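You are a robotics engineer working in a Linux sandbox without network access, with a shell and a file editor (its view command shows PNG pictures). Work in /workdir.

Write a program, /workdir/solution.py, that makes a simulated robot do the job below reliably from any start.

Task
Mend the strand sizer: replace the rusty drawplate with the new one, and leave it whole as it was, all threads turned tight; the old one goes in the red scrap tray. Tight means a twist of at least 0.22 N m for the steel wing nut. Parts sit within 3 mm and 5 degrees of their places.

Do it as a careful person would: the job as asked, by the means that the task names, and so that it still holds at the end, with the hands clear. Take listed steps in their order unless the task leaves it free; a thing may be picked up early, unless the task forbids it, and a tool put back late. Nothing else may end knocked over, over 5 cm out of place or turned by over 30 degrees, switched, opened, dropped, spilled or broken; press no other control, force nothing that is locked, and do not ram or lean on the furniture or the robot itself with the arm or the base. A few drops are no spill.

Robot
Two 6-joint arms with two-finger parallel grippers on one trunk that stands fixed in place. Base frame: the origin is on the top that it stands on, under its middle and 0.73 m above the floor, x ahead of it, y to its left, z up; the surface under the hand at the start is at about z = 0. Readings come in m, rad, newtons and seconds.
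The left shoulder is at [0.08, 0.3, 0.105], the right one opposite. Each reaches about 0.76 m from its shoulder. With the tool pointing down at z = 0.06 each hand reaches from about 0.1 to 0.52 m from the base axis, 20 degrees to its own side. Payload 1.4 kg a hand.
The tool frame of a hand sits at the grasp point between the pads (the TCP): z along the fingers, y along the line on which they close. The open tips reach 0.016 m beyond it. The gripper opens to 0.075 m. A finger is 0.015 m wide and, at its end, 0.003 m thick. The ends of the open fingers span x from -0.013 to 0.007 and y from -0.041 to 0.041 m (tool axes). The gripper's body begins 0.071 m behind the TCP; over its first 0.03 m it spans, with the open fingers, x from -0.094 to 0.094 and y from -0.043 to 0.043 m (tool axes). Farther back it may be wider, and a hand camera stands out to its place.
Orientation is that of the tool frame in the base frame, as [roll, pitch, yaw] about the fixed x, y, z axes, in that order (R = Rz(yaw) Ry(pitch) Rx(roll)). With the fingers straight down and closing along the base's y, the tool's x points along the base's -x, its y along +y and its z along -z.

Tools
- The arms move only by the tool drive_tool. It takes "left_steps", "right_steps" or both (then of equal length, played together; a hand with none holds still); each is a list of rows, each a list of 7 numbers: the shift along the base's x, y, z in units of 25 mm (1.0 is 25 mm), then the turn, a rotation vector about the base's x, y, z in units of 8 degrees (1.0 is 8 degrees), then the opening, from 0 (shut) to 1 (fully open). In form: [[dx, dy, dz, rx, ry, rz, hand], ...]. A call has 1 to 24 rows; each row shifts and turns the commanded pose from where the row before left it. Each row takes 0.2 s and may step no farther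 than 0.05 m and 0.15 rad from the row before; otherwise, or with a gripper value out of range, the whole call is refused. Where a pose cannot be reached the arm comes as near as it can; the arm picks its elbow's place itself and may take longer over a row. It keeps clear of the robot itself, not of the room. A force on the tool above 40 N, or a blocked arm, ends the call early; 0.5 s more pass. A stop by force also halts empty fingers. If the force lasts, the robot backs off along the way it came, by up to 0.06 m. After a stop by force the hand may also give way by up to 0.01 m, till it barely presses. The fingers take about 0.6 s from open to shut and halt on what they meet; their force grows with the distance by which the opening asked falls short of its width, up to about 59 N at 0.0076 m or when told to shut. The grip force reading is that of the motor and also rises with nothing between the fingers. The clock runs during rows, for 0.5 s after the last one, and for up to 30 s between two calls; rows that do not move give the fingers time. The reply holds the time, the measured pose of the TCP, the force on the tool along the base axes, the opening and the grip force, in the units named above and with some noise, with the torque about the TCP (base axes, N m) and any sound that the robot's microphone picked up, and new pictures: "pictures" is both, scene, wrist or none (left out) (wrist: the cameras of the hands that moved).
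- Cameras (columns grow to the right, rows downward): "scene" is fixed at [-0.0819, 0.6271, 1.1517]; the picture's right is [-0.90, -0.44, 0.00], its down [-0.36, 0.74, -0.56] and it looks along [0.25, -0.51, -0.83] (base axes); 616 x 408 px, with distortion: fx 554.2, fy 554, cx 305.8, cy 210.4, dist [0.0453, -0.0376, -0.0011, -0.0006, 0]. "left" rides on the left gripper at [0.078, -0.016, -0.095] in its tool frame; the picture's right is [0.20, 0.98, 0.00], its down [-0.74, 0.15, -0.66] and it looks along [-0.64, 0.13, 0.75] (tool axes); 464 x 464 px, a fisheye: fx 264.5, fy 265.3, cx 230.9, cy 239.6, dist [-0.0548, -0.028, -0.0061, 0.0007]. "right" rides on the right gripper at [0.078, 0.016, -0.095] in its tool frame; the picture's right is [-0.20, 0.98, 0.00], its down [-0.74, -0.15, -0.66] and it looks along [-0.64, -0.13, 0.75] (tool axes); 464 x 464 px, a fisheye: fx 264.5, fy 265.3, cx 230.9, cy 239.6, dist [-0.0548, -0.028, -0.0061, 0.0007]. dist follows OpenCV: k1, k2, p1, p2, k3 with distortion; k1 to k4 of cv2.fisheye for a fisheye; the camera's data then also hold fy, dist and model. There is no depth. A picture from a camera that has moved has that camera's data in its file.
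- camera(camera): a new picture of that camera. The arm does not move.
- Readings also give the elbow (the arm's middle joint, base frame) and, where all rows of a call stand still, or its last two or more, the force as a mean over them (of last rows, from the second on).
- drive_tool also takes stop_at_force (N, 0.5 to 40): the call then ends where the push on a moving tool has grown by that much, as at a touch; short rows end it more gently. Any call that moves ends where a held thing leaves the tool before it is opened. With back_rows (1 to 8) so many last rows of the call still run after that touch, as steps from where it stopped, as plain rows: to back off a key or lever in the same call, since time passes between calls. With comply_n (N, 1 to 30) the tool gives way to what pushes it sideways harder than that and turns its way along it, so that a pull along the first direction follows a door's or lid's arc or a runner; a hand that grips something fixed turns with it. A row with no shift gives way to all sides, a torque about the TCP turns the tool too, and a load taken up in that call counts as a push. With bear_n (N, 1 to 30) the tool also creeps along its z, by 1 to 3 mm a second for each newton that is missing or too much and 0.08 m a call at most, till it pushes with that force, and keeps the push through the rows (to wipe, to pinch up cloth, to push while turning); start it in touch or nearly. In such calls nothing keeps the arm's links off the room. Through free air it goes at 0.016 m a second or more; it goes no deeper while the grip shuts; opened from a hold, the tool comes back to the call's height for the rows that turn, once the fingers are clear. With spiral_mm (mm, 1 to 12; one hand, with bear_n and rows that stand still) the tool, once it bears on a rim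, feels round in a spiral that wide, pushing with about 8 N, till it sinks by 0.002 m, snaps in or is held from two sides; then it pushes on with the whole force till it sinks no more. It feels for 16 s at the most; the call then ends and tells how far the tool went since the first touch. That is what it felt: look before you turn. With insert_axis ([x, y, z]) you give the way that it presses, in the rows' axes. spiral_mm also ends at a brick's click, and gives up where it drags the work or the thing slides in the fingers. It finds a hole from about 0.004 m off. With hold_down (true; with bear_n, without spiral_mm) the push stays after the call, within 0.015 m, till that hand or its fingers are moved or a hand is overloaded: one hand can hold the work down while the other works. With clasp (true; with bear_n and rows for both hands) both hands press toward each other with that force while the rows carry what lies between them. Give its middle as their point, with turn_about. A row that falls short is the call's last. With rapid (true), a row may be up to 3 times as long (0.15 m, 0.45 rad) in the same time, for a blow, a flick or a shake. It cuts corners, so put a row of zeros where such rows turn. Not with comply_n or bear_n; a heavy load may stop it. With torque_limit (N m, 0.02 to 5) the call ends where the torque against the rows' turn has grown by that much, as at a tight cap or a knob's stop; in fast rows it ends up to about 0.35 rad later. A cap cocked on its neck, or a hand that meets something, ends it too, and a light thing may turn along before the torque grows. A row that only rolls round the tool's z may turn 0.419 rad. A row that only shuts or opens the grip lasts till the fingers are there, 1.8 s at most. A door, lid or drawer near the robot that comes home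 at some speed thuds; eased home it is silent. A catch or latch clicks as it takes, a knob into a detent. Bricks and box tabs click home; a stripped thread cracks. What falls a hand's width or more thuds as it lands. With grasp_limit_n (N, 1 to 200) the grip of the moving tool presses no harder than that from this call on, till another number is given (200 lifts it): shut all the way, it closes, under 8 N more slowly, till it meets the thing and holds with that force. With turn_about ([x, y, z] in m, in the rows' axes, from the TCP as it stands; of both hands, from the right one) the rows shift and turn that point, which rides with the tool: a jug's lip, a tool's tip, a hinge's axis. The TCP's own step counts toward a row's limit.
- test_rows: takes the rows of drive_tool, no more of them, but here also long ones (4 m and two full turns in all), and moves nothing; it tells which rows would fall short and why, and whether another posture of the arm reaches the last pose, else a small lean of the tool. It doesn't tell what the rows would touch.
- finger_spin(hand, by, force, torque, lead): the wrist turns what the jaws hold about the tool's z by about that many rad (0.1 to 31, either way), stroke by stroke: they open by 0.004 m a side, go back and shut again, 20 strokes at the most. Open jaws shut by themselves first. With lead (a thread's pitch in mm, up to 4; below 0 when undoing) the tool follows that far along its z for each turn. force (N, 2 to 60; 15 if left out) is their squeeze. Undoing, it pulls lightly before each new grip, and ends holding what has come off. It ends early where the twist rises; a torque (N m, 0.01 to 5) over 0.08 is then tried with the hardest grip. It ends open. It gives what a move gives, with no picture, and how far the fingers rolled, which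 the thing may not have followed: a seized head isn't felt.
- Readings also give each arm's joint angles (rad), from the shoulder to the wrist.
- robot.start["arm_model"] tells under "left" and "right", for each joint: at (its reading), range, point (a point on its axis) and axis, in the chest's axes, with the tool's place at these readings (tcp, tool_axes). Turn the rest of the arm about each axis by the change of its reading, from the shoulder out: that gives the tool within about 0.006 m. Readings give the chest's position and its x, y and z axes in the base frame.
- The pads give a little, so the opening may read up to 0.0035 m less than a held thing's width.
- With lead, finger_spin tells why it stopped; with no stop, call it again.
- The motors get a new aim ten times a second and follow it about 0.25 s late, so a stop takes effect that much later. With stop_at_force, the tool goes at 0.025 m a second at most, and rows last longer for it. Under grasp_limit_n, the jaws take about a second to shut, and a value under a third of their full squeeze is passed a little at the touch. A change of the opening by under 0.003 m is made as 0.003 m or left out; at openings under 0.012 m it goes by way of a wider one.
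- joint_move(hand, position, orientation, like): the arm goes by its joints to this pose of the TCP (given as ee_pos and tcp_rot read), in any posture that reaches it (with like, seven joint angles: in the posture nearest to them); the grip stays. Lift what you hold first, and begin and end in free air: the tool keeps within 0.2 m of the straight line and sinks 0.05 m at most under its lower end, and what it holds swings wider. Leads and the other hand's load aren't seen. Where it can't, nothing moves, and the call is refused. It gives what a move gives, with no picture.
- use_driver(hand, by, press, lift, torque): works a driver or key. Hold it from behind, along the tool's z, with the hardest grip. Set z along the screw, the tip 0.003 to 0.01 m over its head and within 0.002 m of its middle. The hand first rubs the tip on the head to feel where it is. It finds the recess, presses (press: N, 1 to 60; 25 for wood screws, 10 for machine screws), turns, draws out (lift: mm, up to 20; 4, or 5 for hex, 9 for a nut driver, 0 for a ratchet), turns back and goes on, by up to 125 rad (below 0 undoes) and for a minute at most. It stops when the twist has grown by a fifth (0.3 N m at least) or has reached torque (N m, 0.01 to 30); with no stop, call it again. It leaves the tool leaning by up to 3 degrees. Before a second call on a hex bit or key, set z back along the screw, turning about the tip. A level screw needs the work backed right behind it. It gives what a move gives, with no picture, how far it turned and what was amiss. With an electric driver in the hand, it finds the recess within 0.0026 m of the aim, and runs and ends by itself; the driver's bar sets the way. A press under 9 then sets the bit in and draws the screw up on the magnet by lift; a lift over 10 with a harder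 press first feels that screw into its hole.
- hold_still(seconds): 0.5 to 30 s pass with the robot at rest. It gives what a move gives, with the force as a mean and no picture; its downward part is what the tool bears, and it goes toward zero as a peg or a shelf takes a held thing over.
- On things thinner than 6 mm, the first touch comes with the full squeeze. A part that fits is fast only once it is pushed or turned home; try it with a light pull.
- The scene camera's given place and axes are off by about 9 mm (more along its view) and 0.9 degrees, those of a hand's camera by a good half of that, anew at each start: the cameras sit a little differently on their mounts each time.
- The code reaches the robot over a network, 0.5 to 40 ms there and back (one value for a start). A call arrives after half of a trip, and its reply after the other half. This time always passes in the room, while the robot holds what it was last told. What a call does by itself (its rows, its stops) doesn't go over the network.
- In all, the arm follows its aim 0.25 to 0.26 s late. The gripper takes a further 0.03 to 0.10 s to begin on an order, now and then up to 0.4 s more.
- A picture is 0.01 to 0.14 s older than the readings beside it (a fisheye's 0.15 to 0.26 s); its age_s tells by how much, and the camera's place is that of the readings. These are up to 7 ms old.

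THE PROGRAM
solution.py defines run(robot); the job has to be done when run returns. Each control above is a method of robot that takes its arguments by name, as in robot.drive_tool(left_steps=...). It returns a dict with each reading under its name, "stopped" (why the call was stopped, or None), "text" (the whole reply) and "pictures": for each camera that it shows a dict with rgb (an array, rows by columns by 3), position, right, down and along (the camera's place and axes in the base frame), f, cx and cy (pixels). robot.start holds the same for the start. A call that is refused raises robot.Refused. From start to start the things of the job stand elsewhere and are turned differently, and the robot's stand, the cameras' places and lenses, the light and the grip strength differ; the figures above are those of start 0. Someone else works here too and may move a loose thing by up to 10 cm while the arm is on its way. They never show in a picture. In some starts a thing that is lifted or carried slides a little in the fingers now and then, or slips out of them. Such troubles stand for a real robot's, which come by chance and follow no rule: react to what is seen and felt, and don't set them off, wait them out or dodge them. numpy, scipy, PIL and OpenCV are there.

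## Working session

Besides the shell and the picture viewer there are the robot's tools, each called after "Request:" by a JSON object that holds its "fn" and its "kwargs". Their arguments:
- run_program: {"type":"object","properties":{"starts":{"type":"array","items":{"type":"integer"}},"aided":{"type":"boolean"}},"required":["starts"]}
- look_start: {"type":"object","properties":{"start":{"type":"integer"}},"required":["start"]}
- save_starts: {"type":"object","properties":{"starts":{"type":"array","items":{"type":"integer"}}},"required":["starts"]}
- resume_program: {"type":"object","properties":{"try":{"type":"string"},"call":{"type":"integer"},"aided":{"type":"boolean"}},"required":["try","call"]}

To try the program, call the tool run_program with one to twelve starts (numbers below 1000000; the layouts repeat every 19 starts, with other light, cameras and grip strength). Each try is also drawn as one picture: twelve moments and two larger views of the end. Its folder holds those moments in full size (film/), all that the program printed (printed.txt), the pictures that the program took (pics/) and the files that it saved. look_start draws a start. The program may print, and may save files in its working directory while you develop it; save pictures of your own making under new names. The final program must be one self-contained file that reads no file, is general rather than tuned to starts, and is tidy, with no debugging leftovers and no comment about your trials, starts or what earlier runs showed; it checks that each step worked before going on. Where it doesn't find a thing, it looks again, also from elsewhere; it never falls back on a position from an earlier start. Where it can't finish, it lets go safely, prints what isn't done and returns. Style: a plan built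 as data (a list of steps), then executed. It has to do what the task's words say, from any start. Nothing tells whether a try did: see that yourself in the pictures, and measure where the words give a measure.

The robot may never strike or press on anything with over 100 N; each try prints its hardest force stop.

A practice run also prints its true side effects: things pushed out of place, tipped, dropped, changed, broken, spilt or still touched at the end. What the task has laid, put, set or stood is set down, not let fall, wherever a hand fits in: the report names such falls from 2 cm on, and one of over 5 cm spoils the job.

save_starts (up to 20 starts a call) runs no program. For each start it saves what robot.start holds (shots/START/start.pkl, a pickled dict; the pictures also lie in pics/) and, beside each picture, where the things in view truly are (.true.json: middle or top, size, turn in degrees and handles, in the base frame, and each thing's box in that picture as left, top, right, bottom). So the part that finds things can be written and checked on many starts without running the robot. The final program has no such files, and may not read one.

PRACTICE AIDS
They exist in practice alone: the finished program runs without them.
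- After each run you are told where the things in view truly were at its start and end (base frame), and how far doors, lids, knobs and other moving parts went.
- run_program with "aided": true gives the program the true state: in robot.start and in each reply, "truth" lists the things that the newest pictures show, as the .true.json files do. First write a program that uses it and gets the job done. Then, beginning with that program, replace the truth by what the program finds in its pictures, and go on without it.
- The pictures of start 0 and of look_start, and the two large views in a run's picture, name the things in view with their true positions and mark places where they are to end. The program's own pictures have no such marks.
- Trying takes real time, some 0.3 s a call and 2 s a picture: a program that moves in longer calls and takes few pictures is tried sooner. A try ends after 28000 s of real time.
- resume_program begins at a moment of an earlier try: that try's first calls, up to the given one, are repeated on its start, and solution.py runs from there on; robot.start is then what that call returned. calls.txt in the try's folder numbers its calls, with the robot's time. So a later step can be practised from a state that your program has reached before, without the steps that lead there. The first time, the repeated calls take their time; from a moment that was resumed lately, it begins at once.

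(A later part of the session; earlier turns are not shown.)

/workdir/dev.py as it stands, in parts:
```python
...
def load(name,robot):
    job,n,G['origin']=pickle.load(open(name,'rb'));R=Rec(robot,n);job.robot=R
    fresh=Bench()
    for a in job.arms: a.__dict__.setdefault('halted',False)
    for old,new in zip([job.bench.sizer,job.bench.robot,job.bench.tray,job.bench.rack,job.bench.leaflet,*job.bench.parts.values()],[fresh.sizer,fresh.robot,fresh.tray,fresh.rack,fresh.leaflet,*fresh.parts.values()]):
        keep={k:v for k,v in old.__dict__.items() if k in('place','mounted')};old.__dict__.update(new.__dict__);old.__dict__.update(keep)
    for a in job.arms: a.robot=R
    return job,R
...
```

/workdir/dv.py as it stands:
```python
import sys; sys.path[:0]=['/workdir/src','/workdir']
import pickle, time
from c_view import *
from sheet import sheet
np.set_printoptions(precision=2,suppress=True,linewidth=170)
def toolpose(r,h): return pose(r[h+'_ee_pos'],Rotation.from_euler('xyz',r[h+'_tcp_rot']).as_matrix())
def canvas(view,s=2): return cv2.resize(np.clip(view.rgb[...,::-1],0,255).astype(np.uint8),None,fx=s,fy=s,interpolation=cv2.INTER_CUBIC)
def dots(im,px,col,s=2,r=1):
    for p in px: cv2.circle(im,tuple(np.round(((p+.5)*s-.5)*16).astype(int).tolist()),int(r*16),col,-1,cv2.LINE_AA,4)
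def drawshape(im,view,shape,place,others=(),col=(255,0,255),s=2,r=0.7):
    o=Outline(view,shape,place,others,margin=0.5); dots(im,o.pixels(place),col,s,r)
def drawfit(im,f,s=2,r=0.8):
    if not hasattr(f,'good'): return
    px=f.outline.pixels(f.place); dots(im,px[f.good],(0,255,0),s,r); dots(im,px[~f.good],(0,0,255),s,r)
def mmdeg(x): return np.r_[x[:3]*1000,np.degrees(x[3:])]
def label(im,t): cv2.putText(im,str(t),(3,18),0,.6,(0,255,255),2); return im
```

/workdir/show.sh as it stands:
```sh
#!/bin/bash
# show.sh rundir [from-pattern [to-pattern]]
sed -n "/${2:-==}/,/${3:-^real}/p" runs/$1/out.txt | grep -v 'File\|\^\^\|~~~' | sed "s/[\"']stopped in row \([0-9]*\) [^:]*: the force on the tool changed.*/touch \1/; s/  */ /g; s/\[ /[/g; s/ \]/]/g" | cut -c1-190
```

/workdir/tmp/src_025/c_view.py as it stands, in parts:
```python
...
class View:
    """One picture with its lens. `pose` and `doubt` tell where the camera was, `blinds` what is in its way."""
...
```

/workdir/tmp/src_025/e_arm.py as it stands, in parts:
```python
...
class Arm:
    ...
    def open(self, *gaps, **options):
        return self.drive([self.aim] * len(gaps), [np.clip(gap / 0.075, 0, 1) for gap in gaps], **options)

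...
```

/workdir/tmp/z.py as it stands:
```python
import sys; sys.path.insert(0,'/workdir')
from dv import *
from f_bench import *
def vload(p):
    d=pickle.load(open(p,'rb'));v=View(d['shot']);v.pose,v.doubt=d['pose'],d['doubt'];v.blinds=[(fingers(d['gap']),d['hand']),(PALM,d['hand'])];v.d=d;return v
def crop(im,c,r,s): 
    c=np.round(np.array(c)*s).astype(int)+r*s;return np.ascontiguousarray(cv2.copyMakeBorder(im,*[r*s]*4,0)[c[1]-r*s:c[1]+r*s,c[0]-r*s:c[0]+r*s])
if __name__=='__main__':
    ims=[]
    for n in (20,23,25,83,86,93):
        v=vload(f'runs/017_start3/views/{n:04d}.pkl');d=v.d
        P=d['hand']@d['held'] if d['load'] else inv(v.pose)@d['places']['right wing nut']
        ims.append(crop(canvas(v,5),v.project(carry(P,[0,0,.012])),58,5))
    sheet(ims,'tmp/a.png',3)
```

```bash
cd /workdir && cat src/c_view.py
```

```text
from b_solids import *  # dev


# ---------------------------------------------------------------- pictures

CELL, SPAN = 2.5 * MM, 0.55
GRID = np.stack(np.meshgrid(*[np.arange(-SPAN, SPAN, CELL)] * 2, [0.0]), axis=-1)[:, :, 0]


class View:
    """One picture with its lens. `pose` and `doubt` tell where the camera was, `blinds` what is in its way."""

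    def __init__(self, shot):
        self.fisheye = shot.get("model") == "fisheye"
        self.focal = np.array([shot["f"], shot.get("fy", shot["f"])])
        self.centre = np.array([shot["cx"], shot["cy"]])
        self.dist = np.array(shot.get("dist", np.zeros(5)), float)
        axes = np.column_stack([shot["right"], shot["down"], shot["along"]])
        self.read = pose(shot["position"], Rotation.from_matrix(axes).as_matrix())
        self.pose, self.doubt, self.blinds = self.read, spread(10 * MM, DEG), []
        self.rgb = np.asarray(shot["rgb"], np.float32)
        self.size = np.array(self.rgb.shape[1::-1])
        lit = (cv2.blur(self.rgb.max(2), (5, 5)) > 14).astype(np.uint8)
        rim = cv2.convexHull(cv2.findNonZero(lit))
        self.field = cv2.erode(cv2.fillConvexPoly(np.zeros_like(lit), rim, 1), np.ones((11, 11), np.uint8),
                               borderValue=0)
        self.rgb *= 110 / np.median(self.rgb[self.field > 0])
        logs = np.log(cv2.GaussianBlur(self.rgb, (0, 0), 0.8) + 8)
        self.tint = np.dstack([logs[..., 0] - logs[..., 1], logs[..., 2] - logs[..., 1]])
        self.tint -= np.median(self.tint[self.field > 0], axis=0).clip(-0.15, 0.15)
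        self.smooth = cv2.GaussianBlur(self.rgb, (0, 0), 0.6)

    def project(self, points):
        """Pixels of points that are given in the camera's frame."""
        k, flat, depth = self.dist, points[..., :2], points[..., 2:]
        if self.fisheye:
            radius = np.linalg.norm(flat, axis=-1, keepdims=True) + 1e-12
            angle = np.minimum(np.arctan2(radius, depth), 1.3)
            flat = flat / radius * angle * np.polyval([*k[3::-1], 1], angle ** 2)
        else:
            flat = flat / np.maximum(depth, 1e-3)
            square = np.minimum((flat ** 2).sum(-1, keepdims=True), 1)
            flat = (flat * (np.polyval([k[4], k[1], k[0], 1], square) + 2 * (flat @ k[[3, 2]])[..., None])
                    + square * k[[3, 2]])
        return flat * self.focal + self.centre

    def rays(self, pixels):
        undo = cv2.fisheye.undistortPoints if self.fisheye else cv2.undistortPoints
        flat = undo(((pixels - self.centre) / self.focal).reshape(-1, 1, 2), np.eye(3), self.dist)
        return unit(np.column_stack([flat.reshape(-1, 2), np.ones(len(flat))]))

    @staticmethod
    def sample(image, pixels):
        grid = pixels.reshape(-1, pixels.shape[-2], 2).astype(np.float32)
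        values = cv2.remap(image, grid, None, cv2.INTER_LINEAR, borderMode=cv2.BORDER_REPLICATE)
        return values.reshape(pixels.shape[:-1] + image.shape[2:])

    def shows(self, pixels):
        return (self.sample(self.field, pixels) > 0) & (abs(pixels / self.size - 0.5) < 0.495).all(-1)

    def coloured(self, colour):
        """Which pixels have one of the bright colours."""
        tint = np.array(TINT[colour])
        share = self.tint @ tint / (tint @ tint)
        aside = abs(self.tint @ (tint[::-1] * [1, -1])) / (tint @ tint)
        return ((share > 0.5) & (aside < 0.3 * share + 0.05)).astype(np.uint8)

    def among(self, things):
        """The shapes that may be in the way, with their poses in the camera's frame."""
        return self.blinds + [(thing.shape, inv(self.pose) @ thing.place) for thing in things]

    def overhead(self, image, height=0.0):
        """An image of this view, laid on a level plane and seen from above, on the cells of GRID."""
        seen = carry(inv(self.pose), GRID + EZ * height)
        pixels = self.project(seen)
        return self.sample(image, pixels) * (self.shows(pixels) & (seen[..., 2] > 0.5 * np.linalg.norm(seen, axis=-1)))


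def cast(things, rays):
    """Depth and colour of what rays from the camera meet; things are (shape, pose in the camera's frame)."""
    depth, colour = np.full(len(rays), np.inf), np.zeros(len(rays), int)
    for shape, place in things:
        reach, piece = shape.cast(inv(place)[:3, 3], rays @ place[:3, :3])
        colour = np.where(reach < depth, shape.colour[piece], colour)
        depth = np.minimum(depth, reach)
    return depth, colour


class Outline:
    """Points on the edges of a shape that the camera should see, and the colours on their two sides."""

    def __init__(self, view, shape, place, others=(), most=1000, margin=3.0):
        edges, share = shape.outline(inv(place)[:3, 3], 2.5 / view.focal[0], most)
        a, b = shape.corners[shape.ends[edges, 0]], shape.corners[shape.ends[edges, 1]]
        points = a + share[:, None] * (b - a)
        seen = carry(place, points)
        pixels = view.project(seen)
        along = unit(view.project(carry(place, points + 0.2 * MM * unit(b - a))) - pixels)
        across = along[:, ::-1] * [-1, 1]
        keep = view.shows(pixels) & (seen[:, 2] > 0.01) if len(edges) else np.zeros(0, bool)
        colours = np.zeros((2, len(edges)), int)
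        if keep.any():
            things, distance = [(shape, place), *others], np.linalg.norm(seen, axis=1)
            keep &= cast(things, unit(seen))[0] > distance - 0.5 * MM
            for side, sign in enumerate((-1, 1)):
                colours[side] = cast(things, view.rays(pixels + sign * 1.2 * across))[1]
                if others:
                    keep &= cast(others, view.rays(pixels + sign * margin * across))[0] > distance - 6 * MM
        self.view, self.edges, self.share = view, edges[keep], share[keep]
        self.points, self.across, self.colours = points[keep], across[keep], colours[:, keep]
        mirror, black = (self.colours == COLOURS.index(colour) for colour in ("steel", "black"))
        self.step = (TINTS[self.colours[1]] - TINTS[self.colours[0]]) * ~(mirror | black).any(0)[:, None]
        self.rise = black[0] * 1.0 - black[1]
        self.border = self.colours[0] != self.colours[1]

    def pixels(self, place):
        return self.view.project(carry(place, self.points))

    def profile(self, image, pixels, offsets):
        along = self.across[:, ::-1] * [-1, 1]
        line = pixels[:, None] + offsets[:, None] * self.across[:, None]
        return sum(self.view.sample(image, line + t * along[:, None]) for t in (-1.3, 0, 1.3)) / 3

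    def evidence(self, pixels, reach):
        """For offsets across each edge point: how much the picture there looks like that edge (0 to 1)."""
        offsets = np.arange(-reach - 2, reach + 2.1, 0.5)
        rgb, tint = (self.profile(image, pixels, offsets) for image in (self.view.smooth, self.view.tint))
        slope = rgb[:, 6:-2] - rgb[:, 2:-6]
        level = (rgb[:, 8:] + rgb[:, :-8]).mean(2) / 2
        contrast = np.linalg.norm(slope, axis=2) / (level + 30)
        score = contrast / (contrast + 0.25)
        size = np.linalg.norm(self.step, axis=1)
        agree = ((tint[:, 8:] - tint[:, :-8]) * self.step[:, None]).sum(2) / (size[:, None] ** 2 + 1e-6)
        score = np.where(size[:, None] > 0.2, (0.4 + 0.6 * score) * (agree * 1.6).clip(0, 1), 0.8 * score)
        score *= (self.rise[:, None] * slope.sum(2) >= 0) | (size[:, None] > 0.2)
        return offsets[4:-4], score, contrast

    def find(self, pixels, reach):
        """Offset (px) of the picture's edge from each point, and the trust in it."""
        offsets, score, contrast = self.evidence(pixels, reach + 0.5)
        peak = (contrast[:, 1:-1] >= contrast[:, :-2]) & (contrast[:, 1:-1] > contrast[:, 2:])
        merit = peak * score[:, 1:-1] * np.exp(-0.5 * (offsets[1:-1] / (0.8 * reach)) ** 2)
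        rows, best = np.arange(len(pixels)), merit.argmax(1) + 1
        before, at, after = (contrast[rows, best + k] for k in (-1, 0, 1))
        fine = (0.25 * (before - after) / np.minimum(before - 2 * at + after, -1e-6)).clip(-0.25, 0.25)
        trust = np.where(merit.max(1) > 0, ((score[rows, best] - 0.12) / 0.4).clip(0, 1), 0)
        return offsets[best] + fine, trust

    def slopes(self, place):
        """How each point's offset changes with a small motion of the shape in its own frame."""
        here = self.pixels(place)
        return np.column_stack([((self.pixels(place @ motion(d)) - here) * self.across).sum(1)
                                for d in np.eye(6) * 1e-5]) / 1e-5


class Fit:
    """Moves a shape till its edges lie on the picture's. `doubt` is the covariance of its pose (own frame)."""

    def __init__(self, view, shape, place, doubt, others=(), reaches=(8, 5, 3, 2, 1.5)):
        start, stiff = place, np.linalg.inv(doubt)
        self.place, self.info, self.match, self.firm, self.count = place, np.zeros((6, 6)), 0.0, 0.0, 0
        for reach in reaches:
            self.outline = line = Outline(view, shape, place, others, margin=min(reach, 4) + 1)
            if len(line.points) < 8:
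                return
            found, trust = line.find(line.pixels(place), reach)
            slopes, astray = line.slopes(place), six_of(inv(start) @ place)
            step = np.zeros(6)
            for scale in np.maximum(reach * np.array([0.7, 0.5, 0.35, 0.25, 0.25]), 0.45):
                weight = trust / (1 + ((found - slopes @ step) / scale) ** 2) ** 2 / max(1.5, reach) ** 2
                info = slopes.T @ (weight[:, None] * slopes)
                step = np.linalg.solve(info + stiff, slopes.T @ (weight * found) - stiff @ astray)
            place = place @ motion(step)
        self.miss, self.trust = found - slopes @ step, trust
        self.good = (abs(self.miss) < 0.9) & (trust > 0.2)
        self.place, self.info, self.count = place, info, int(self.good.sum())
        self.match = self.good[line.border].mean() if line.border.any() else 0.0
        pull = slopes[line.border, :3] ** 2
        self.firm = (self.good[line.border] @ pull / (pull.sum(0) + 1e-3 * pull.sum() + 1e-9)).min()


def spread(shift, turn):
    return np.diag(np.r_[np.broadcast_to(shift, 3), np.broadcast_to(turn, 3)] ** 2)


def adjoint(frame):
    """Maps a small motion given in `frame` to the same motion given in its parent."""
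    turn, out = frame[:3, :3], np.zeros((6, 6))
    out[:3, :3] = out[3:, 3:] = turn
    out[:3, 3:] = np.cross(frame[:3, 3], turn.T).T
    return out


def moved_doubt(frame, doubt):
    return adjoint(frame) @ doubt @ adjoint(frame).T


def likeness(line, places, width=None):
    """How well an outline lies on the picture at each of many poses; the closer the poses, the finer the test."""
    view = line.view
    pixels = view.project(np.einsum("nij,mj->nmi", places[:, :3, :3], line.points) + places[:, None, :3, 3])
    width = width or np.clip(0.5 * (pixels * line.across).sum(2).std(0).mean(), 1.5, 9)
    out, back = pixels + width * line.across, pixels - width * line.across
    size = (line.step ** 2).sum(1)
    tinted = size > 0.04
    score = np.zeros(pixels.shape[:2])
    if tinted.any():
        change = view.sample(view.tint, out[:, tinted]) - view.sample(view.tint, back[:, tinted])
        score[:, tinted] = (1.4 * (change * line.step[tinted]).sum(2) / size[tinted]).clip(0, 1)
    if not tinted.all():
        a, b = (view.sample(view.smooth, side[:, ~tinted]).mean(2) for side in (out, back))
        change = (a - b) / ((a + b) / 2 + 30)
        change = np.where(line.rise[~tinted] != 0, change * line.rise[~tinted], 0.6 * abs(change)).clip(0)
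        score[:, ~tinted] = change / (change + 0.15)
    return score.mean(1)


def search(sights, shape, doubt, rounds=5, tries=900):
    """A rough correction of a pose with a wide doubt: random ones are drawn ever closer round the best of the last draw.

    A sight is a view, the shape's pose in the frame of its camera, and the other things in that frame.
    """
    chance = np.random.default_rng(0)
    stiff, mean, scatter = np.linalg.inv(doubt), np.zeros(6), doubt
    for _ in range(rounds):
        lines = [(Outline(view, shape, place @ motion(mean), others, most=400), place) for view, place, others in sights]
        lines = [(line, place) for line, place in lines if len(line.points) >= 8]
        if not lines:
            break
        for _ in range(2):
            sixes = mean + chance.standard_normal((tries, 6)) @ np.linalg.cholesky(scatter).T
            moves = np.tile(np.eye(4), (tries, 1, 1))
            moves[:, :3, 3], moves[:, :3, :3] = sixes[:, :3], rot(sixes[:, 3:])
            score = np.mean([likeness(line, place @ moves) for line, place in lines], axis=0)
            best = sixes[np.argsort(0.002 * ((sixes @ stiff) * sixes).sum(1) - score)[:tries // 25]]
            mean, scatter = best[:tries // 75].mean(0), 1.3 * np.cov(best.T) + 1e-4 * doubt
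    return motion(mean)
```

```bash
cd /workdir && cat > tmp/wb.py <<'EOF'
from z import *
import glob
def med(shot):
    v=View(shot);logs=np.log(cv2.GaussianBlur(v.rgb,(0,0),.8)+8);t=np.dstack([logs[...,0]-logs[...,1],logs[...,2]-logs[...,1]])
    return np.median(t[v.field>0],axis=0)
for d in sorted(glob.glob('/workdir/runs/02[45]_start*')):
    out={'left':[],'right':[]}
    for f in sorted(glob.glob(d+'/views/*.pkl'))[::3]:
        x=pickle.load(open(f,'rb'));out[x['side']].append(med(x['shot']))
    st=pickle.load(open(d+'/log.pkl','rb'))[0][2]['pictures']
    print(d[-3:],*[f'{s} start {med(st[s])} med {np.median(v,0)} lo {np.min(v,0)} hi {np.max(v,0)} |' for s,v in out.items() if v],'scene',med(st['scene']))
EOF
cd tmp && timeout 500 python3 wb.py
```

```text
t88 left start [-0.05 -0.  ] med [-0.02 -0.01] lo [-0.04 -0.02] hi [-0.02 -0.  ] | right start [ 0.01 -0.02] med [ 0.01 -0.03] lo [-0.01 -0.03] hi [ 0.01 -0.02] | scene [-0.04  0.01]
t89 left start [-0.05  0.01] med [-0.02  0.01] lo [-0.03  0.01] hi [-0.02  0.02] | right start [-0.02  0.01] med [-0.02  0.01] lo [-0.05  0.  ] hi [-0.01  0.02] | scene [-0.02  0.03]
t90 left start [-0.02 -0.05] med [-0.01 -0.05] lo [-0.01 -0.05] hi [ 0.01 -0.04] | right start [ 0.02 -0.06] med [ 0.04 -0.07] lo [ 0.02 -0.08] hi [ 0.05 -0.07] | scene [-0.05 -0.03]
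t91 left start [-0.06 -0.02] med [-0.05 -0.02] lo [-0.05 -0.02] hi [-0.05 -0.02] | right start [-0.01 -0.05] med [ 0.   -0.05] lo [-0.02 -0.06] hi [ 0.01 -0.05] | scene [-0.01 -0.06]
t92 left start [-0.01 -0.1 ] med [-0.  -0.1] lo [-0.01 -0.11] hi [ 0.  -0.1] | right start [-0.01 -0.09] med [-0.01 -0.09] lo [-0.02 -0.1 ] hi [ 0.   -0.09] | scene [ 0.03 -0.09]
t93 left start [ 0.   -0.04] med [ 0.   -0.04] lo [-0.   -0.05] hi [ 0.01 -0.03] | right start [-0.   -0.03] med [-0.01 -0.03] lo [-0.02 -0.03] hi [-0.   -0.03] | scene [-0.   -0.05]
t94 left start [-0. -0.] med [ 0. -0.] lo [-0.   -0.01] hi [0.02 0.  ] | right start [-0.01 -0.01] med [-0.01 -0.01] lo [-0.01 -0.02] hi [ 0.01 -0.01] | scene [-0.02 -0.02]
t95 left start [-0.05 -0.01] med [-0.03 -0.02] lo [-0.04 -0.03] hi [-0.   -0.01] | right start [-0.07 -0.  ] med [-0.07 -0.01] lo [-0.08 -0.02] hi [-0.05 -0.01] | scene [-0.02 -0.03]
t96 left start [ 0.01 -0.07] med [ 0.02 -0.08] lo [ 0.01 -0.08] hi [ 0.03 -0.07] | right start [-0.02 -0.06] med [-0.02 -0.06] lo [-0.03 -0.07] hi [-0.01 -0.06] | scene [ 0.01 -0.03]
t97 left start [-0.02 -0.01] med [-0.03 -0.01] lo [-0.04 -0.01] hi [-0.02 -0.  ] | right start [-0.03 -0.01] med [-0.02 -0.01] lo [-0.03 -0.01] hi [-0.01 -0.01] | scene [ 0.05 -0.04]
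t98 left start [-0.04 -0.04] med [-0.02 -0.04] lo [-0.05 -0.05] hi [-0.02 -0.04] | right start [-0.03 -0.04] med [-0.   -0.04] lo [-0.03 -0.05] hi [ 0.   -0.04] | scene [-0.01 -0.04]
t99 left start [ 0.04 -0.07] med [ 0.04 -0.07] lo [ 0.03 -0.07] hi [ 0.05 -0.07] | right start [-0.03 -0.04] med [-0.   -0.04] lo [-0.03 -0.05] hi [-0.   -0.03] | scene [ 0.04 -0.07]
100 left start [-0.02 -0.03] med [-0.02 -0.03] lo [-0.03 -0.04] hi [-0.01 -0.02] | right start [-0.01 -0.04] med [ 0.   -0.04] lo [-0.01 -0.04] hi [ 0.01 -0.04] | scene [ 0.03 -0.05]
101 left start [ 0.01 -0.02] med [ 0.03 -0.02] lo [ 0.03 -0.02] hi [ 0.04 -0.01] | right start [-0.01 -0.03] med [-0.01 -0.03] lo [-0.02 -0.04] hi [ 0.   -0.03] | scene [-0.01  0.01]
102 left start [-0.08  0.02] med [-0.06  0.02] lo [-0.07  0.01] hi [-0.05  0.03] | right start [-0.06 -0.03] med [-0.04 -0.04] lo [-0.05 -0.05] hi [-0.02 -0.03] | scene [-0.02 -0.03]
103 left start [-0.02 -0.  ] med [-0.02 -0.  ] lo [-0.03 -0.01] hi [-0.  0.] | right start [ 0.   -0.07] med [ 0.01 -0.07] lo [ 0.   -0.08] hi [ 0.02 -0.07] | scene [ 0.01 -0.06]
104 left start [ 0.03 -0.03] med [ 0.01 -0.02] lo [ 0.01 -0.02] hi [ 0.01 -0.02] | right start [-0.04 -0.01] med [-0.02 -0.02] lo [-0.02 -0.02] hi [-0.02 -0.01] | scene [0.01 0.  ]
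105 left start [-0.01 -0.03] med [ 0.01 -0.03] lo [-0.01 -0.03] hi [ 0.02 -0.02] | right start [ 0.02 -0.04] med [ 0.01 -0.04] lo [-0.01 -0.05] hi [ 0.03 -0.03] | scene [ 0.02 -0.02]
106 left start [-0.04 -0.04] med [-0.03 -0.04] lo [-0.03 -0.04] hi [-0.03 -0.04] | right start [-0.02 -0.05] med [-0.03 -0.05] lo [-0.05 -0.07] hi [-0.03 -0.04] | scene [ 0.   -0.02]
107 left start [-0.   -0.04] med [ 0.02 -0.04] lo [ 0.01 -0.04] hi [ 0.03 -0.03] | right start [ 0.04 -0.04] med [ 0.03 -0.04] lo [ 0.02 -0.05] hi [ 0.05 -0.04] | scene [ 0.05 -0.05]
108 left start [-0.3   0.14] med [-0.29  0.14] lo [-0.29  0.14] hi [-0.29  0.14] | right start [ 0.01 -0.01] med [ 0.   -0.01] lo [-0.02 -0.02] hi [ 0.02 -0.  ] | scene [ 0.01 -0.05]
109 left start [-0.   -0.04] med [ 0.01 -0.04] lo [-0.   -0.05] hi [ 0.02 -0.03] | right start [ 0.02 -0.04] med [ 0.03 -0.04] lo [ 0.02 -0.05] hi [ 0.05 -0.04] | scene [ 0.05 -0.05]
110 left start [-0.02 -0.07] med [-0.01 -0.07] lo [-0.01 -0.07] hi [-0.01 -0.06] | right start [ 0.02 -0.09] med [ 0.03 -0.1 ] lo [ 0.02 -0.11] hi [ 0.04 -0.09] | scene [ 0.04 -0.07]
111 left start [ 0.04 -0.08] med [ 0.04 -0.09] lo [ 0.03 -0.09] hi [ 0.05 -0.08] | right start [-0.02 -0.07] med [-0.01 -0.07] lo [-0.01 -0.08] hi [ 0.   -0.07] | scene [-0.01 -0.06]
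```

```bash
cd /workdir && ./show.sh 025_start102 "== 7" "== 8" | cut -c1-175
```

```text
== 7 put_on new plate call 268 t=487.6 real 1395
 choose #268 t=487.6 new plate right [0. 0. 50.] w 3/24 makeshift 0.00 lean 0 roll -77
 go #270 t=496.2 tool [15.2 425.15 164.34] roll -0 lag [0.4 0.4 -0.7] F [0.9 0.31 0.9] Tz -0.01 gap 75.0
 go #272 t=499.9 tool [-1.57 -247.84 88.4] roll -77 lag [-1.2 2.2 1.6] F [-0.09 -0.5 0.9] Tz 0.02 gap 54.6
 look 274 right tool [-2.17 -247.75 87.7] located False jump [0. 0. 0. 0. 0. 0.]
 follow #274 t=500.9 new plate True [0.94 -249.45 7.35 0. -0. 0.04]
 settle #276 t=504.5 miss 1.0 tool [0.42 -248.86 87.48] roll 103 lag [-1.1 0.8 -0.7] F [0.61 -0.79 0.1] Tz 0.04 gap 23.5
 look 278 right tool [1.21 -249.31 60.07] located False jump [0. 0. 0. 0. 0. 0.]
 follow #278 t=506.4 new plate True [0.33 -249.54 6.46 -0. 0. 0.15]
 settle #280 t=508.5 miss 0.6 tool [0.17 -249.79 56.09] roll 104 lag [-0.6 -0.5 0.6] F [0.1 0. 1.1] Tz 0.00 gap 23.5
 grip #281 t=509.6 tool [0.27 -249.49 55.61] roll 103 lag [-0.5 -0.2 0.1] F [0.31 -0.5 0.3] Tz -0.02 gap 1.9
 look 282 right tool [0.27 -249.49 55.61] located False jump [0. 0. 0. 0. 0. 0.]
 felt (0, [145]) held [-0.56 0.52 49.49] change [-0.61 0.68 -0.34 0. 0.83 0.09] at [-0.28 -248.86 6.12 0. 0.83 0.24]
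 look 284 right tool [-0.65 -248.91 81.12] located False jump [0. 0. 0. 0. 0. 0.]
 felt (186, []) held [-0.56 0.52 49.49] change [0. 0. 0. 0. 0. 0.] at [-1.3 -248.33 31.63 -0.04 0.95 0.24]
 truth [('drawplate', -1, -250, 59, -90.0, 0)]
 lift #284 t=512.5 tool [-0.65 -248.91 81.12] roll 103 lag [-1.4 0.4 -0.4] F [-0.9 0.09 -2.1] Tz -0.03 gap 1.9
 go #287 t=519.7 tool [-47.02 -1.18 137.18] roll 32 lag [-1.9 -0.6 -2.3] F [0.79 0.51 -0.2] Tz -0.02 gap 1.9
 look 288 right tool [-47.07 -0.75 137.75] located True jump [-0.05 0.43 0.57 0.08 -0.08 0.11]
 felt (70, [98, 104, 99]) held [-0.56 0.52 49.49] change [0. 0. 0. 0. 0. 0.] at [-46.82 0.37 88.27 0.58 -0.1 0.07]
 truth [('drawplate', -47, 0, 115, -90.0, 1)]
 go #289 t=523.8 tool [-1.54 -0.35 137.47] roll 40 lag [-1.4 0.5 -1.9] F [-1.08 -1.42 -1.7] Tz 0.01 gap 1.9
 look 290 right tool [-1.72 -0.55 136.97] located True jump [-0.18 -0.19 -0.5 -0.08 0.04 -0.19]
 felt (138, []) held [-0.56 0.52 49.49] change [0. 0. 0. 0. 0. 0.] at [-1.36 0.44 87.49 0.43 -0.22 -0.17]
 truth [('drawplate', -1, 0, 115, -90.0, 1)]
FORCED aside -5.0
 settle #293 t=526.7 miss 0.7 tool [-0.6 -6.08 136.57] roll 41 lag [-1.4 -0.3 -1.6] F [-0.5 0.09 -2.6] Tz 0.00 gap 1.9
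 look 294 right tool [0.01 -6.12 136.39] located True jump [0.6 -0.04 -0.17 -0. -0.12 -0.09]
 felt (145, []) held [-0.56 0.52 49.49] change [0. 0. 0. 0. 0. 0.] at [0.21 -5.57 86.91 -0.08 -0.04 0.05]
 truth [('drawplate', 0, -6, 114, -90.0, 1)]
FORCED aside -5.0
 settle #299 t=531.0 miss 0.5 tool [0.18 -5.34 133.73] roll 41 lag [-0.5 1. -0.3] F [-0.1 -0. -1.1] Tz -0.00 gap 1.9
FORCED aside -5.0
 lower #301 t=533.4 above -0.8 tool [0.24 -2.7 121.73] roll 40 lag [-0.6 3.7 2.6] F [-0.95 3.39 9.7] Tz -0.02 gap 2.1
 ! 302 [touch 6
 lower #302 t=535.8 above 17.6 tool [0.68 -0.37 91.35] roll 40 lag [0. 0. 0.] F [-0.69 -0.81 7.9] Tz 0.03 gap 2.1
 look 304 right tool [-0.98 -2.83 136.02] located True jump [-0.08 0.37 -0.5 0.05 0.03 0.03]
 felt (17, [38, 40, 40]) held [-0.56 0.52 49.49] change [0. 0. 0. 0. 0. 0.] at [-1.21 -2.38 86.53 -0.2 0.46 -0.17]
 truth [('drawplate', -1, -10, 122, -90.0, 38)]
 settle #306 t=543.1 miss 0.5 tool [-0.12 -0.52 136.02] roll 40 lag [-1.4 -2.9 -2.6] F [0.2 0.1 -0.7] Tz -0.01 gap 2.1
 look 307 right tool [0.16 -0.98 135.91] located True jump [0.28 -0.46 -0.11 -0.11 -0.04 -0.03]
 felt (21, [44, 33, 73]) held [-0.56 0.52 49.49] change [0. 0. 0. 0. 0. 0.] at [0.46 -0.56 86.42 -0.24 -0.15 0.1]
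 truth [('drawplate', 1, -8, 122, -91.0, 38)]
 settle #310 t=549.6 miss 0.5 tool [-0.56 -0.67 133.25] roll 40 lag [-1. -3.1 -2.3] F [1.57 1.92 -1.3] Tz -0.02 gap 2.1
 lower #312 t=551.7 above -3.1 tool [-0.14 -1.52 119.35] roll 40 lag [-0.9 -3.9 -2.6] F [1.18 1.32 -0.6] Tz -0.02 gap 2.1
 ! 313 [touch 6
 lower #313 t=554.0 above 18.1 tool [-0.3 -2.03 91.91] roll 40 lag [0. 0. 0.] F [-0.79 -0.61 0.9] Tz -0.01 gap 2.1
 look 315 right tool [0.01 -0.94 137.58] located True jump [0.01 0.83 -0.49 0.15 -0. 0.07]
 felt (25, [41, 33, 72]) held [-0.56 0.52 49.49] change [0. 0. 0. 0. 0. 0.] at [0.44 -0.49 88.09 -0.19 -0.31 -0.09]
 truth [('drawplate', 0, -8, 124, -91.0, 38)]
 settle #316 t=561.4 miss 0.9 tool [-0.1 1.38 137.17] roll 40 lag [0.4 0.8 -0.8] F [-0.68 -1.21 -2.1] Tz -0.02 gap 2.1
 look 317 right tool [-0.16 1.28 137.26] located True jump [-0.06 -0.1 0.08 -0.01 0. -0.03]
 felt (23, [37, 29, 41]) held [-0.56 0.52 49.49] change [0. 0. 0. 0. 0. 0.] at [-0.11 2. 87.77 0.1 0.13 0.28]
 truth [('drawplate', 0, -6, 124, -90.0, 37)]
 settle #322 t=569.4 miss 0.4 tool [-0.3 1.08 133.69] roll 40 lag [0.1 1. -0.4] F [-0. 0.1 -0.] Tz -0.01 gap 2.1
 lower #324 t=571.5 above -2.8 tool [0.19 1.07 119.72] roll 40 lag [0.6 0.9 -1.4] F [0. -0.1 -0.9] Tz 0.03 gap 2.1
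 ! 325 [touch 6
 lower #325 t=573.8 above 17.9 tool [-0.51 -0.58 91.67] roll 40 lag [0. 0. 0.] F [-0.78 -1.71 0.2] Tz -0.00 gap 2.1
 look 327 right tool [-1.32 -1.41 136.75] located True jump [0.16 0. -0.43 -0.02 -0.01 -0.02]
 felt (20, [41, 29, 39]) held [-0.56 0.52 49.49] change [0. 0. 0. 0. 0. 0.] at [-0.84 -0.65 87.27 0.17 -0.36 -0.07]
 truth [('drawplate', -1, -8, 123, -91.0, 38)]
 settle #329 t=582.0 miss 0.8 tool [-0.18 -2.84 136.17] roll 40 lag [-0.7 -0.8 -1.7] F [-1.18 -1.32 -2.] Tz -0.02 gap 2.1
 look 330 right tool [-0.76 -2.55 136.17] located True jump [-0.57 0.28 -0. 0.04 0.1 0.05]
 felt (26, [42, 25, 35]) held [-0.56 0.52 49.49] change [0. 0. 0. 0. 0. 0.] at [-0.72 -1.98 86.68 -0.05 0.15 -0.07]
 truth [('drawplate', -1, -10, 123, -91.0, 38)]
 settle #332 t=587.1 miss 0.5 tool [0.27 -2.08 133.21] roll 40 lag [-0.8 -0.2 -1.1] F [-1.21 0.68 -0.2] Tz -0.02 gap 2.1
 lower #334 t=589.2 above -2.6 tool [-0.19 -2.23 119.86] roll 41 lag [-0.6 0. -1.3] F [0.29 0.6 -0.4] Tz -0.03 gap 2.1
 ! 335 [touch 6
 lower #335 t=591.5 above 17.9 tool [-0.54 -2.17 91.65] roll 40 lag [0. 0. 0.] F [-2.27 -1.93 0.5] Tz 0.03 gap 2.1
Trouble: the new plate does not go in
 go #338 t=595.9 tool [-43.43 2.34 137.78] roll 32 lag [1.6 3. -1.7] F [0.19 0.9 -0.7] Tz -0.02 gap 2.1
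 look 339 right tool [-43.04 2.48 137.6] located True jump [0.39 0.14 -0.17 0.02 -0.08 -0.]
 felt (18, [23, 30, 72]) held [-0.56 0.52 49.49] change [0. 0. 0. 0. 0. 0.] at [-42.92 2.94 88.11 -0.19 0.06 -0.01]
 truth [('drawplate', -43, -4, 124, -91.0, 38)]
 look 341 right tool [-31.86 0.53 93.54] located True jump [-0.46 0.15 -0.33 -0.03 0.04 0.04]
 felt (16, [28, 24, 34]) held [-0.56 0.52 49.49] change [0. 0. 0. 0. 0. 0.] at [-31.73 1.05 44.05 -0.11 0.05 -0.2]
 truth [('drawplate', -32, -6, 80, -91.0, 38)]
 settle #343 t=606.4 miss 1.9 tool [-31.3 -0.69 90.63] roll 35 lag [-0.5 1.5 4.3] F [0.36 2.61 19.8] Tz -0.00 gap 2.1
 lower #345 t=609.2 above -1.9 tool [-33.28 -26.09 71.91] roll 38 lag [-4.7 -28.4 9.3] F [-0.41 -6.71 13.] Tz 0.02 gap 2.1
 settle #350 t=613.7 miss 0.5 tool [-32.79 -33.81 74.46] roll 39 lag [-0.5 0.5 -1.] F [-0.9 -0.01 -0.8] Tz -0.02 gap 8.0
 grip #351 t=614.9 tool [-32.37 -33.92 74.46] roll 39 lag [-0.1 0.4 -1.] F [-0.9 -0.21 -0.3] Tz 0.02 gap 1.9
 look 352 right tool [-32.17 -33.84 73.89] located True jump [0.2 0.08 -0.58 0.01 -0.04 0.02]
 felt (0, [148]) held [-2.98 -0.2 50.18] change [0.34 2.37 -0.02 0.32 -0.25 0.05] at [-31.98 -30.91 23.71 0.32 -0.28 -0.27]
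 truth [('drawplate', -32, -27, 52, -91.0, 0)]
 look 354 right tool [-30.85 -32.53 98.74] located True jump [0.14 0.09 -0.58 0.08 -0.01 -0.04]
 felt (108, [109, 107, 100]) held [-2.98 -0.2 50.18] change [0. 0. 0. 0. 0. 0.] at [-30.66 -29.56 48.56 0.37 -0.28 -0.2]
 truth [('drawplate', -31, -25, 77, -91.0, 0)]
 lift #354 t=618.1 tool [-30.85 -32.53 98.74] roll 39 lag [1.1 1.7 -1.8] F [-0.79 -0.41 -1.7] Tz -0.00 gap 1.9
 square_up #354 t=618.1 tool [-30.85 -32.53 98.74] roll 39 lag [1.1 1.7 -1.8] F [-0.79 -0.41 -1.7] Tz -0.00 gap 1.9
 go #356 t=623.8 tool [-44.32 -2.55 139.2] roll 32 lag [0.6 -0. -1.2] F [-0.98 -1.81 -1.4] Tz 0.04 gap 1.9
 look 357 right tool [-43.78 -3.3 139.1] located True jump [0.55 -0.75 -0.09 -0.1 -0.04 -0.08]
 felt (103, [106, 103, 103]) held [-2.98 -0.2 50.18] change [0. 0. 0. 0. 0. 0.] at [-43.72 -0.58 88.91 0.07 -0.14 -0.06]
 truth [('drawplate', -44, 5, 117, -90.0, 0)]
 go #358 t=628.7 tool [0.04 -1.92 138.85] roll 40 lag [0.1 0.5 -1.6] F [-1.38 -1.32 -2.6] Tz -0.05 gap 1.9
 look 359 right tool [-0.56 -0.9 138.74] located True jump [-0.6 1.02 -0.1 0.11 0.01 -0.03]
 felt (143, []) held [-2.98 -0.2 50.18] change [0. 0. 0. 0. 0. 0.] at [-0.5 1.82 88.55 0.09 -0.12 -0.39]
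 truth [('drawplate', -1, 6, 116, -91.0, 0)]
 settle #360 t=630.0 miss 0.5 tool [0.38 -2.32 136.95] roll 40 lag [0.4 0.9 -1.9] F [0.29 0.9 -0.2] Tz 0.03 gap 1.9
 look 361 right tool [0.09 -2.6 136.92] located True jump [-0.29 -0.28 -0.04 -0.08 0.05 0.08]
 felt (142, []) held [-2.98 -0.2 50.18] change [0. 0. 0. 0. 0. 0.] at [-0.11 0. 86.72 -0.05 0.15 0.03]
 truth [('drawplate', 0, 4, 115, -90.0, 0)]
 settle #363 t=632.0 miss 0.3 tool [0.11 -2.84 134.35] roll 40 lag [0. 0.9 -1.4] F [0.59 0.41 -0.6] Tz -0.01 gap 1.9
 lower #365 t=634.3 above 0.2 tool [-0.85 -6.19 123.36] roll 41 lag [-0.5 -2.6 2.4] F [0.51 -0.89 10.] Tz -0.03 gap 2.1
 ! 366 [touch 5
 lower #366 t=636.2 above 32.5 tool [-0.99 -11.54 107.01] roll 41 lag [0. 0. 0.] F [-0.67 -1.91 -1.4] Tz 0.00 gap 2.1
 look 368 right tool [0.41 -10.23 131.83] located True jump [0.88 0.03 -0.34 0.02 -0.18 -0.05]
 felt (23, [199, 204, 178]) held [-27.34 -0.22 43.3] change [0.15 24.41 6.71 27.86 -0.12 -0.12] at [0.68 15.42 87.51 26.03 -0.39 0.09]
 truth [('drawplate', 1, 3, 112, -90.0, 24)]
Trouble: the new plate sits askew in the fingers
 go #371 t=644.9 tool [-45.11 -1.22 141.36] roll 29 lag [-0.1 2.4 0.2] F [0.32 -1.6 -1.4] Tz 0.01 gap 2.1
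 look 372 right tool [-45.75 0.04 140.93] located True jump [-0.64 1.25 -0.44 0.31 0.09 -0.12]
 felt (148, [148, 142, 147]) held [-27.34 -0.22 43.3] change [0. 0. 0. 0. 0. 0.] at [-37.38 17.7 93.59 16.25 -9.65 -0.25]
 truth [('drawplate', -42, 10, 119, -90.0, 17)]
 look 374 right tool [-30.62 -0.3 93.92] located True jump [-0.19 0.12 -0.69 0.06 -0.02 -0.02]
 felt (205, []) held [-27.34 -0.22 43.3] change [0. 0. 0. 0. 0. 0.] at [-27.31 8.31 43.55 5.67 -3.75 -0.28]
 truth [('drawplate', -29, 6, 70, -90.0, 5)]
 settle #375 t=650.2 miss 0.9 tool [-30.78 -2.88 89.9] roll 34 lag [0.6 3.7 -1.4] F [0.57 2.11 -0.3] Tz -0.02 gap 2.1
 ! 376 [touch 2
 lower #376 t=651.4 above 15.7 tool [-30.42 -4.34 91.07] roll 34 lag [0. 0. 0.] F [-1.47 5.08 4.9] Tz 0.20 gap 2.1
Trouble: something is in the way of the new plate
 go #380 t=655.5 tool [-45.25 -3.25 139.67] roll 30 lag [-0.4 0.4 -1.4] F [-0.88 -1.41 -2.] Tz -0.01 gap 2.1
 look 381 right tool [-45.41 -3.1 139.59] located True jump [-0.16 0.15 -0.07 0.01 0. 0.01]
 felt (147, [147, 148, 146]) held [-27.34 -0.22 43.3] change [0. 0. 0. 0. 0. 0.] at [-37.97 14.02 91.9 15.54 -8.64 0.16]
 truth [('drawplate', -42, 7, 118, -89.0, 16)]
 look 383 right tool [-32.14 -2.78 93.57] located True jump [-0.11 -0.03 -0.27 0.03 -0.06 -0.06]
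 felt (219, []) held [-27.34 -0.22 43.3] change [0. 0. 0. 0. 0. 0.] at [-29.8 5.42 43.07 5.19 -2.67 -0.1]
 truth [('drawplate', -31, 3, 70, -90.0, 4)]
 settle #384 t=662.4 miss 0.6 tool [-31.11 -3.44 90.23] roll 34 lag [-1.4 1.1 -1.7] F [0.08 1.1 -0.8] Tz -0.03 gap 2.1
 ! 385 [touch 2
 lower #385 t=663.6 above 16.0 tool [-30.06 -5.08 91.39] roll 35 lag [0. 0. 0.] F [-2.33 2.47 5.8] Tz 0.19 gap 2.1
Trouble: something is in the way of the new plate
 go #389 t=667.8 tool [-45.54 -3.65 140.47] roll 30 lag [-0.7 0. -0.6] F [-0.41 0.39 -0.1] Tz 0.00 gap 2.1
 look 390 right tool [-45.73 -2.96 140.56] located True jump [-0.19 0.69 0.09 0.11 -0.01 0.07]
 felt (148, [148, 149, 147]) held [-27.34 -0.22 43.3] change [0. 0. 0. 0. 0. 0.] at [-38.1 14.34 92.97 15.81 -8.77 -0.32]
 truth [('drawplate', -43, 7, 119, -90.0, 16)]
 look 392 right tool [-31.92 -2.3 93.44] located True jump [-0.2 0.17 -0.5 -0.01 0.02 0.04]
 felt (219, []) held [-27.34 -0.22 43.3] change [0. 0. 0. 0. 0. 0.] at [-29.36 5.99 42.97 5.3 -2.86 -0.56]
 truth [('drawplate', -31, 3, 70, -91.0, 4)]
 settle #393 t=673.4 miss 0.9 tool [-31.01 -2.93 90.23] roll 34 lag [-1. 2. -1.6] F [-0.21 0.6 -1.9] Tz -0.02 gap 2.1
 ! 394 [touch 2
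 lower #394 t=674.6 above 17.0 tool [-30.17 -5.16 92.35] roll 35 lag [0. 0. 0.] F [-1.05 3.59 3.6] Tz 0.17 gap 2.1
Trouble: something is in the way of the new plate
 go #398 t=678.5 tool [-45.3 -1.96 139.53] roll 29 lag [-0.4 1.7 -1.6] F [-0.71 0.39 -1.5] Tz -0.02 gap 2.1
 look 399 right tool [-45.14 -1.87 139.42] located True jump [0.15 0.09 -0.11 0.01 -0.07 -0.06]
 felt (163, [162, 170, 162]) held [-27.34 -0.22 43.3] change [0. 0. 0. 0. 0. 0.] at [-36.71 15.86 92.12 16.34 -9.69 -0.38]
 truth [('drawplate', -41, 8, 118, -90.0, 17)]
 look 401 right tool [-31.65 -1.56 92.38] located True jump [-0.11 0.27 -0.25 0.04 -0. -0.01]
 felt (205, []) held [-27.34 -0.22 43.3] change [0. 0. 0. 0. 0. 0.] at [-28.55 7.51 42.07 6.19 -3.49 -0.45]
 truth [('drawplate', -30, 4, 69, -91.0, 5)]
 settle #402 t=684.5 miss 1.8 tool [-31.28 -2.36 89.23] roll 34 lag [-1. 3.1 -4.1] F [0.38 1.61 -1.4] Tz 0.01 gap 2.1
 ! 403 [touch 2
 lower #403 t=685.7 above 15.0 tool [-30.12 -3.86 90.38] roll 35 lag [0. 0. 0.] F [-0.44 3.09 6.4] Tz 0.16 gap 2.1
 settle #410 t=691.6 miss 4.0 tool [-30.86 2.23 74.73] roll 35 lag [-6.3 0.7 -1.3] F [-3.82 1.75 -0.4] Tz 0.28 gap 7.6
 grip #411 t=692.6 tool [-28.42 1.2 75.26] roll 35 lag [-3.9 -0.3 -0.8] F [-2.09 -0.43 -0.1] Tz 0.14 gap 1.9
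 look 412 right tool [-28.9 0.93 74.61] located True jump [-0.48 -0.27 -0.65 -0.08 0.2 0.18]
 felt (0, [182]) held [0.93 -0.27 51.07] change [-2.02 -2.43 -0.09 0.33 1.36 0.12] at [-30.22 -0.25 23.56 0.24 1.56 0.7]
 truth [('drawplate', -30, -1, 52, -89.0, 2)]
 look 414 right tool [-24.94 0.76 99.5] located True jump [0.97 0.52 0.01 0.13 -0.25 -0.09]
 felt (186, []) held [0.93 -0.27 51.07] change [0. 0. 0. 0. 0. 0.] at [-25.99 -0.54 48.45 0.1 1.25 0.2]
 truth [('drawplate', -25, -1, 77, -90.0, 1)]
 lift #414 t=695.9 tool [-24.94 0.76 99.5] roll 36 lag [-0.1 -1. -2.] F [-0.1 0.2 -1.5] Tz 0.01 gap 1.9
 square_up #414 t=695.9 tool [-24.94 0.76 99.5] roll 36 lag [-0.1 -1. -2.] F [-0.1 0.2 -1.5] Tz 0.01 gap 1.9
 go #416 t=698.2 tool [-45.1 0.85 139.38] roll 32 lag [-0.1 -0.5 -1.6] F [0.35 3.31 0.2] Tz 0.06 gap 1.9
 look 417 right tool [-44.52 0.38 138.97] located True jump [0.58 -0.47 -0.41 -0.12 -0.08 -0.07]
 felt (147, [149, 148, 149]) held [0.93 -0.27 51.07] change [0. 0. 0. 0. 0. 0.] at [-45.41 -1.4 87.94 -0.45 1.09 0.67]
 truth [('drawplate', -46, -1, 116, -89.0, 2)]
 go #418 t=702.6 tool [-0.62 0.73 140.44] roll 40 lag [-0.5 -0.8 -0.7] F [-1.69 -0.82 -1.9] Tz -0.01 gap 1.9
 look 419 right tool [-1.71 1.11 140.74] located True jump [-1.09 0.37 0.3 0.04 0.08 -0.11]
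 felt (211, []) held [0.93 -0.27 51.07] change [0. 0. 0. 0. 0. 0.] at [-2.72 -0.39 89.7 -0.12 1.21 0.4]
 truth [('drawplate', -2, -1, 118, -90.0, 1)]
 settle #420 t=704.1 miss 0.8 tool [-0.11 1.08 138.62] roll 40 lag [-0.6 -1.1 -0.1] F [0.2 -0.2 -0.2] Tz 0.02 gap 1.9
 look 421 right tool [0.31 0.71 138.64] located True jump [0.43 -0.37 0.02 -0.07 -0.09 -0.05]
 felt (187, []) held [0.93 -0.27 51.07] change [0. 0. 0. 0. 0. 0.] at [0.06 -0.99 87.59 -0.35 0.35 -0.09]
 truth [('drawplate', 0, -1, 116, -90.0, 1)]
 settle #423 t=706.2 miss 0.4 tool [-0.31 1.7 135.01] roll 40 lag [-0.4 -0.7 -0.9] F [0.59 1.01 -0.] Tz 0.02 gap 1.9
 lower #425 t=708.3 above -2.3 tool [-0.71 2.11 121.72] roll 40 lag [-0.8 -0.3 -1.] F [0.21 -0.4 -1.] Tz 0.00 gap 1.9
 ! 427 [touch 6
 lower #427 t=712.4 above -0.7 tool [-0.02 1.33 74.66] roll 39 lag [0. 0. 0.] F [-1.38 -1.62 0.4] Tz -0.00 gap 1.9
 release #430 t=715.4 tool [1.66 0.65 102.26] roll 40 lag [1.4 -0.8 -1.9] F [0.41 -0.49 -0.3] Tz 0.01 gap 23.5
 look 431 right tool [1.71 1.12 101.08] located True jump [0.05 0.46 -1.18 0.07 -0.01 0.12]
 seated #431 t=715.4 new plate True [0.05 0. 23.35 0. -0. -0.16]
== 8 put_on clamp bar call 431 t=715.4 real 2149
```

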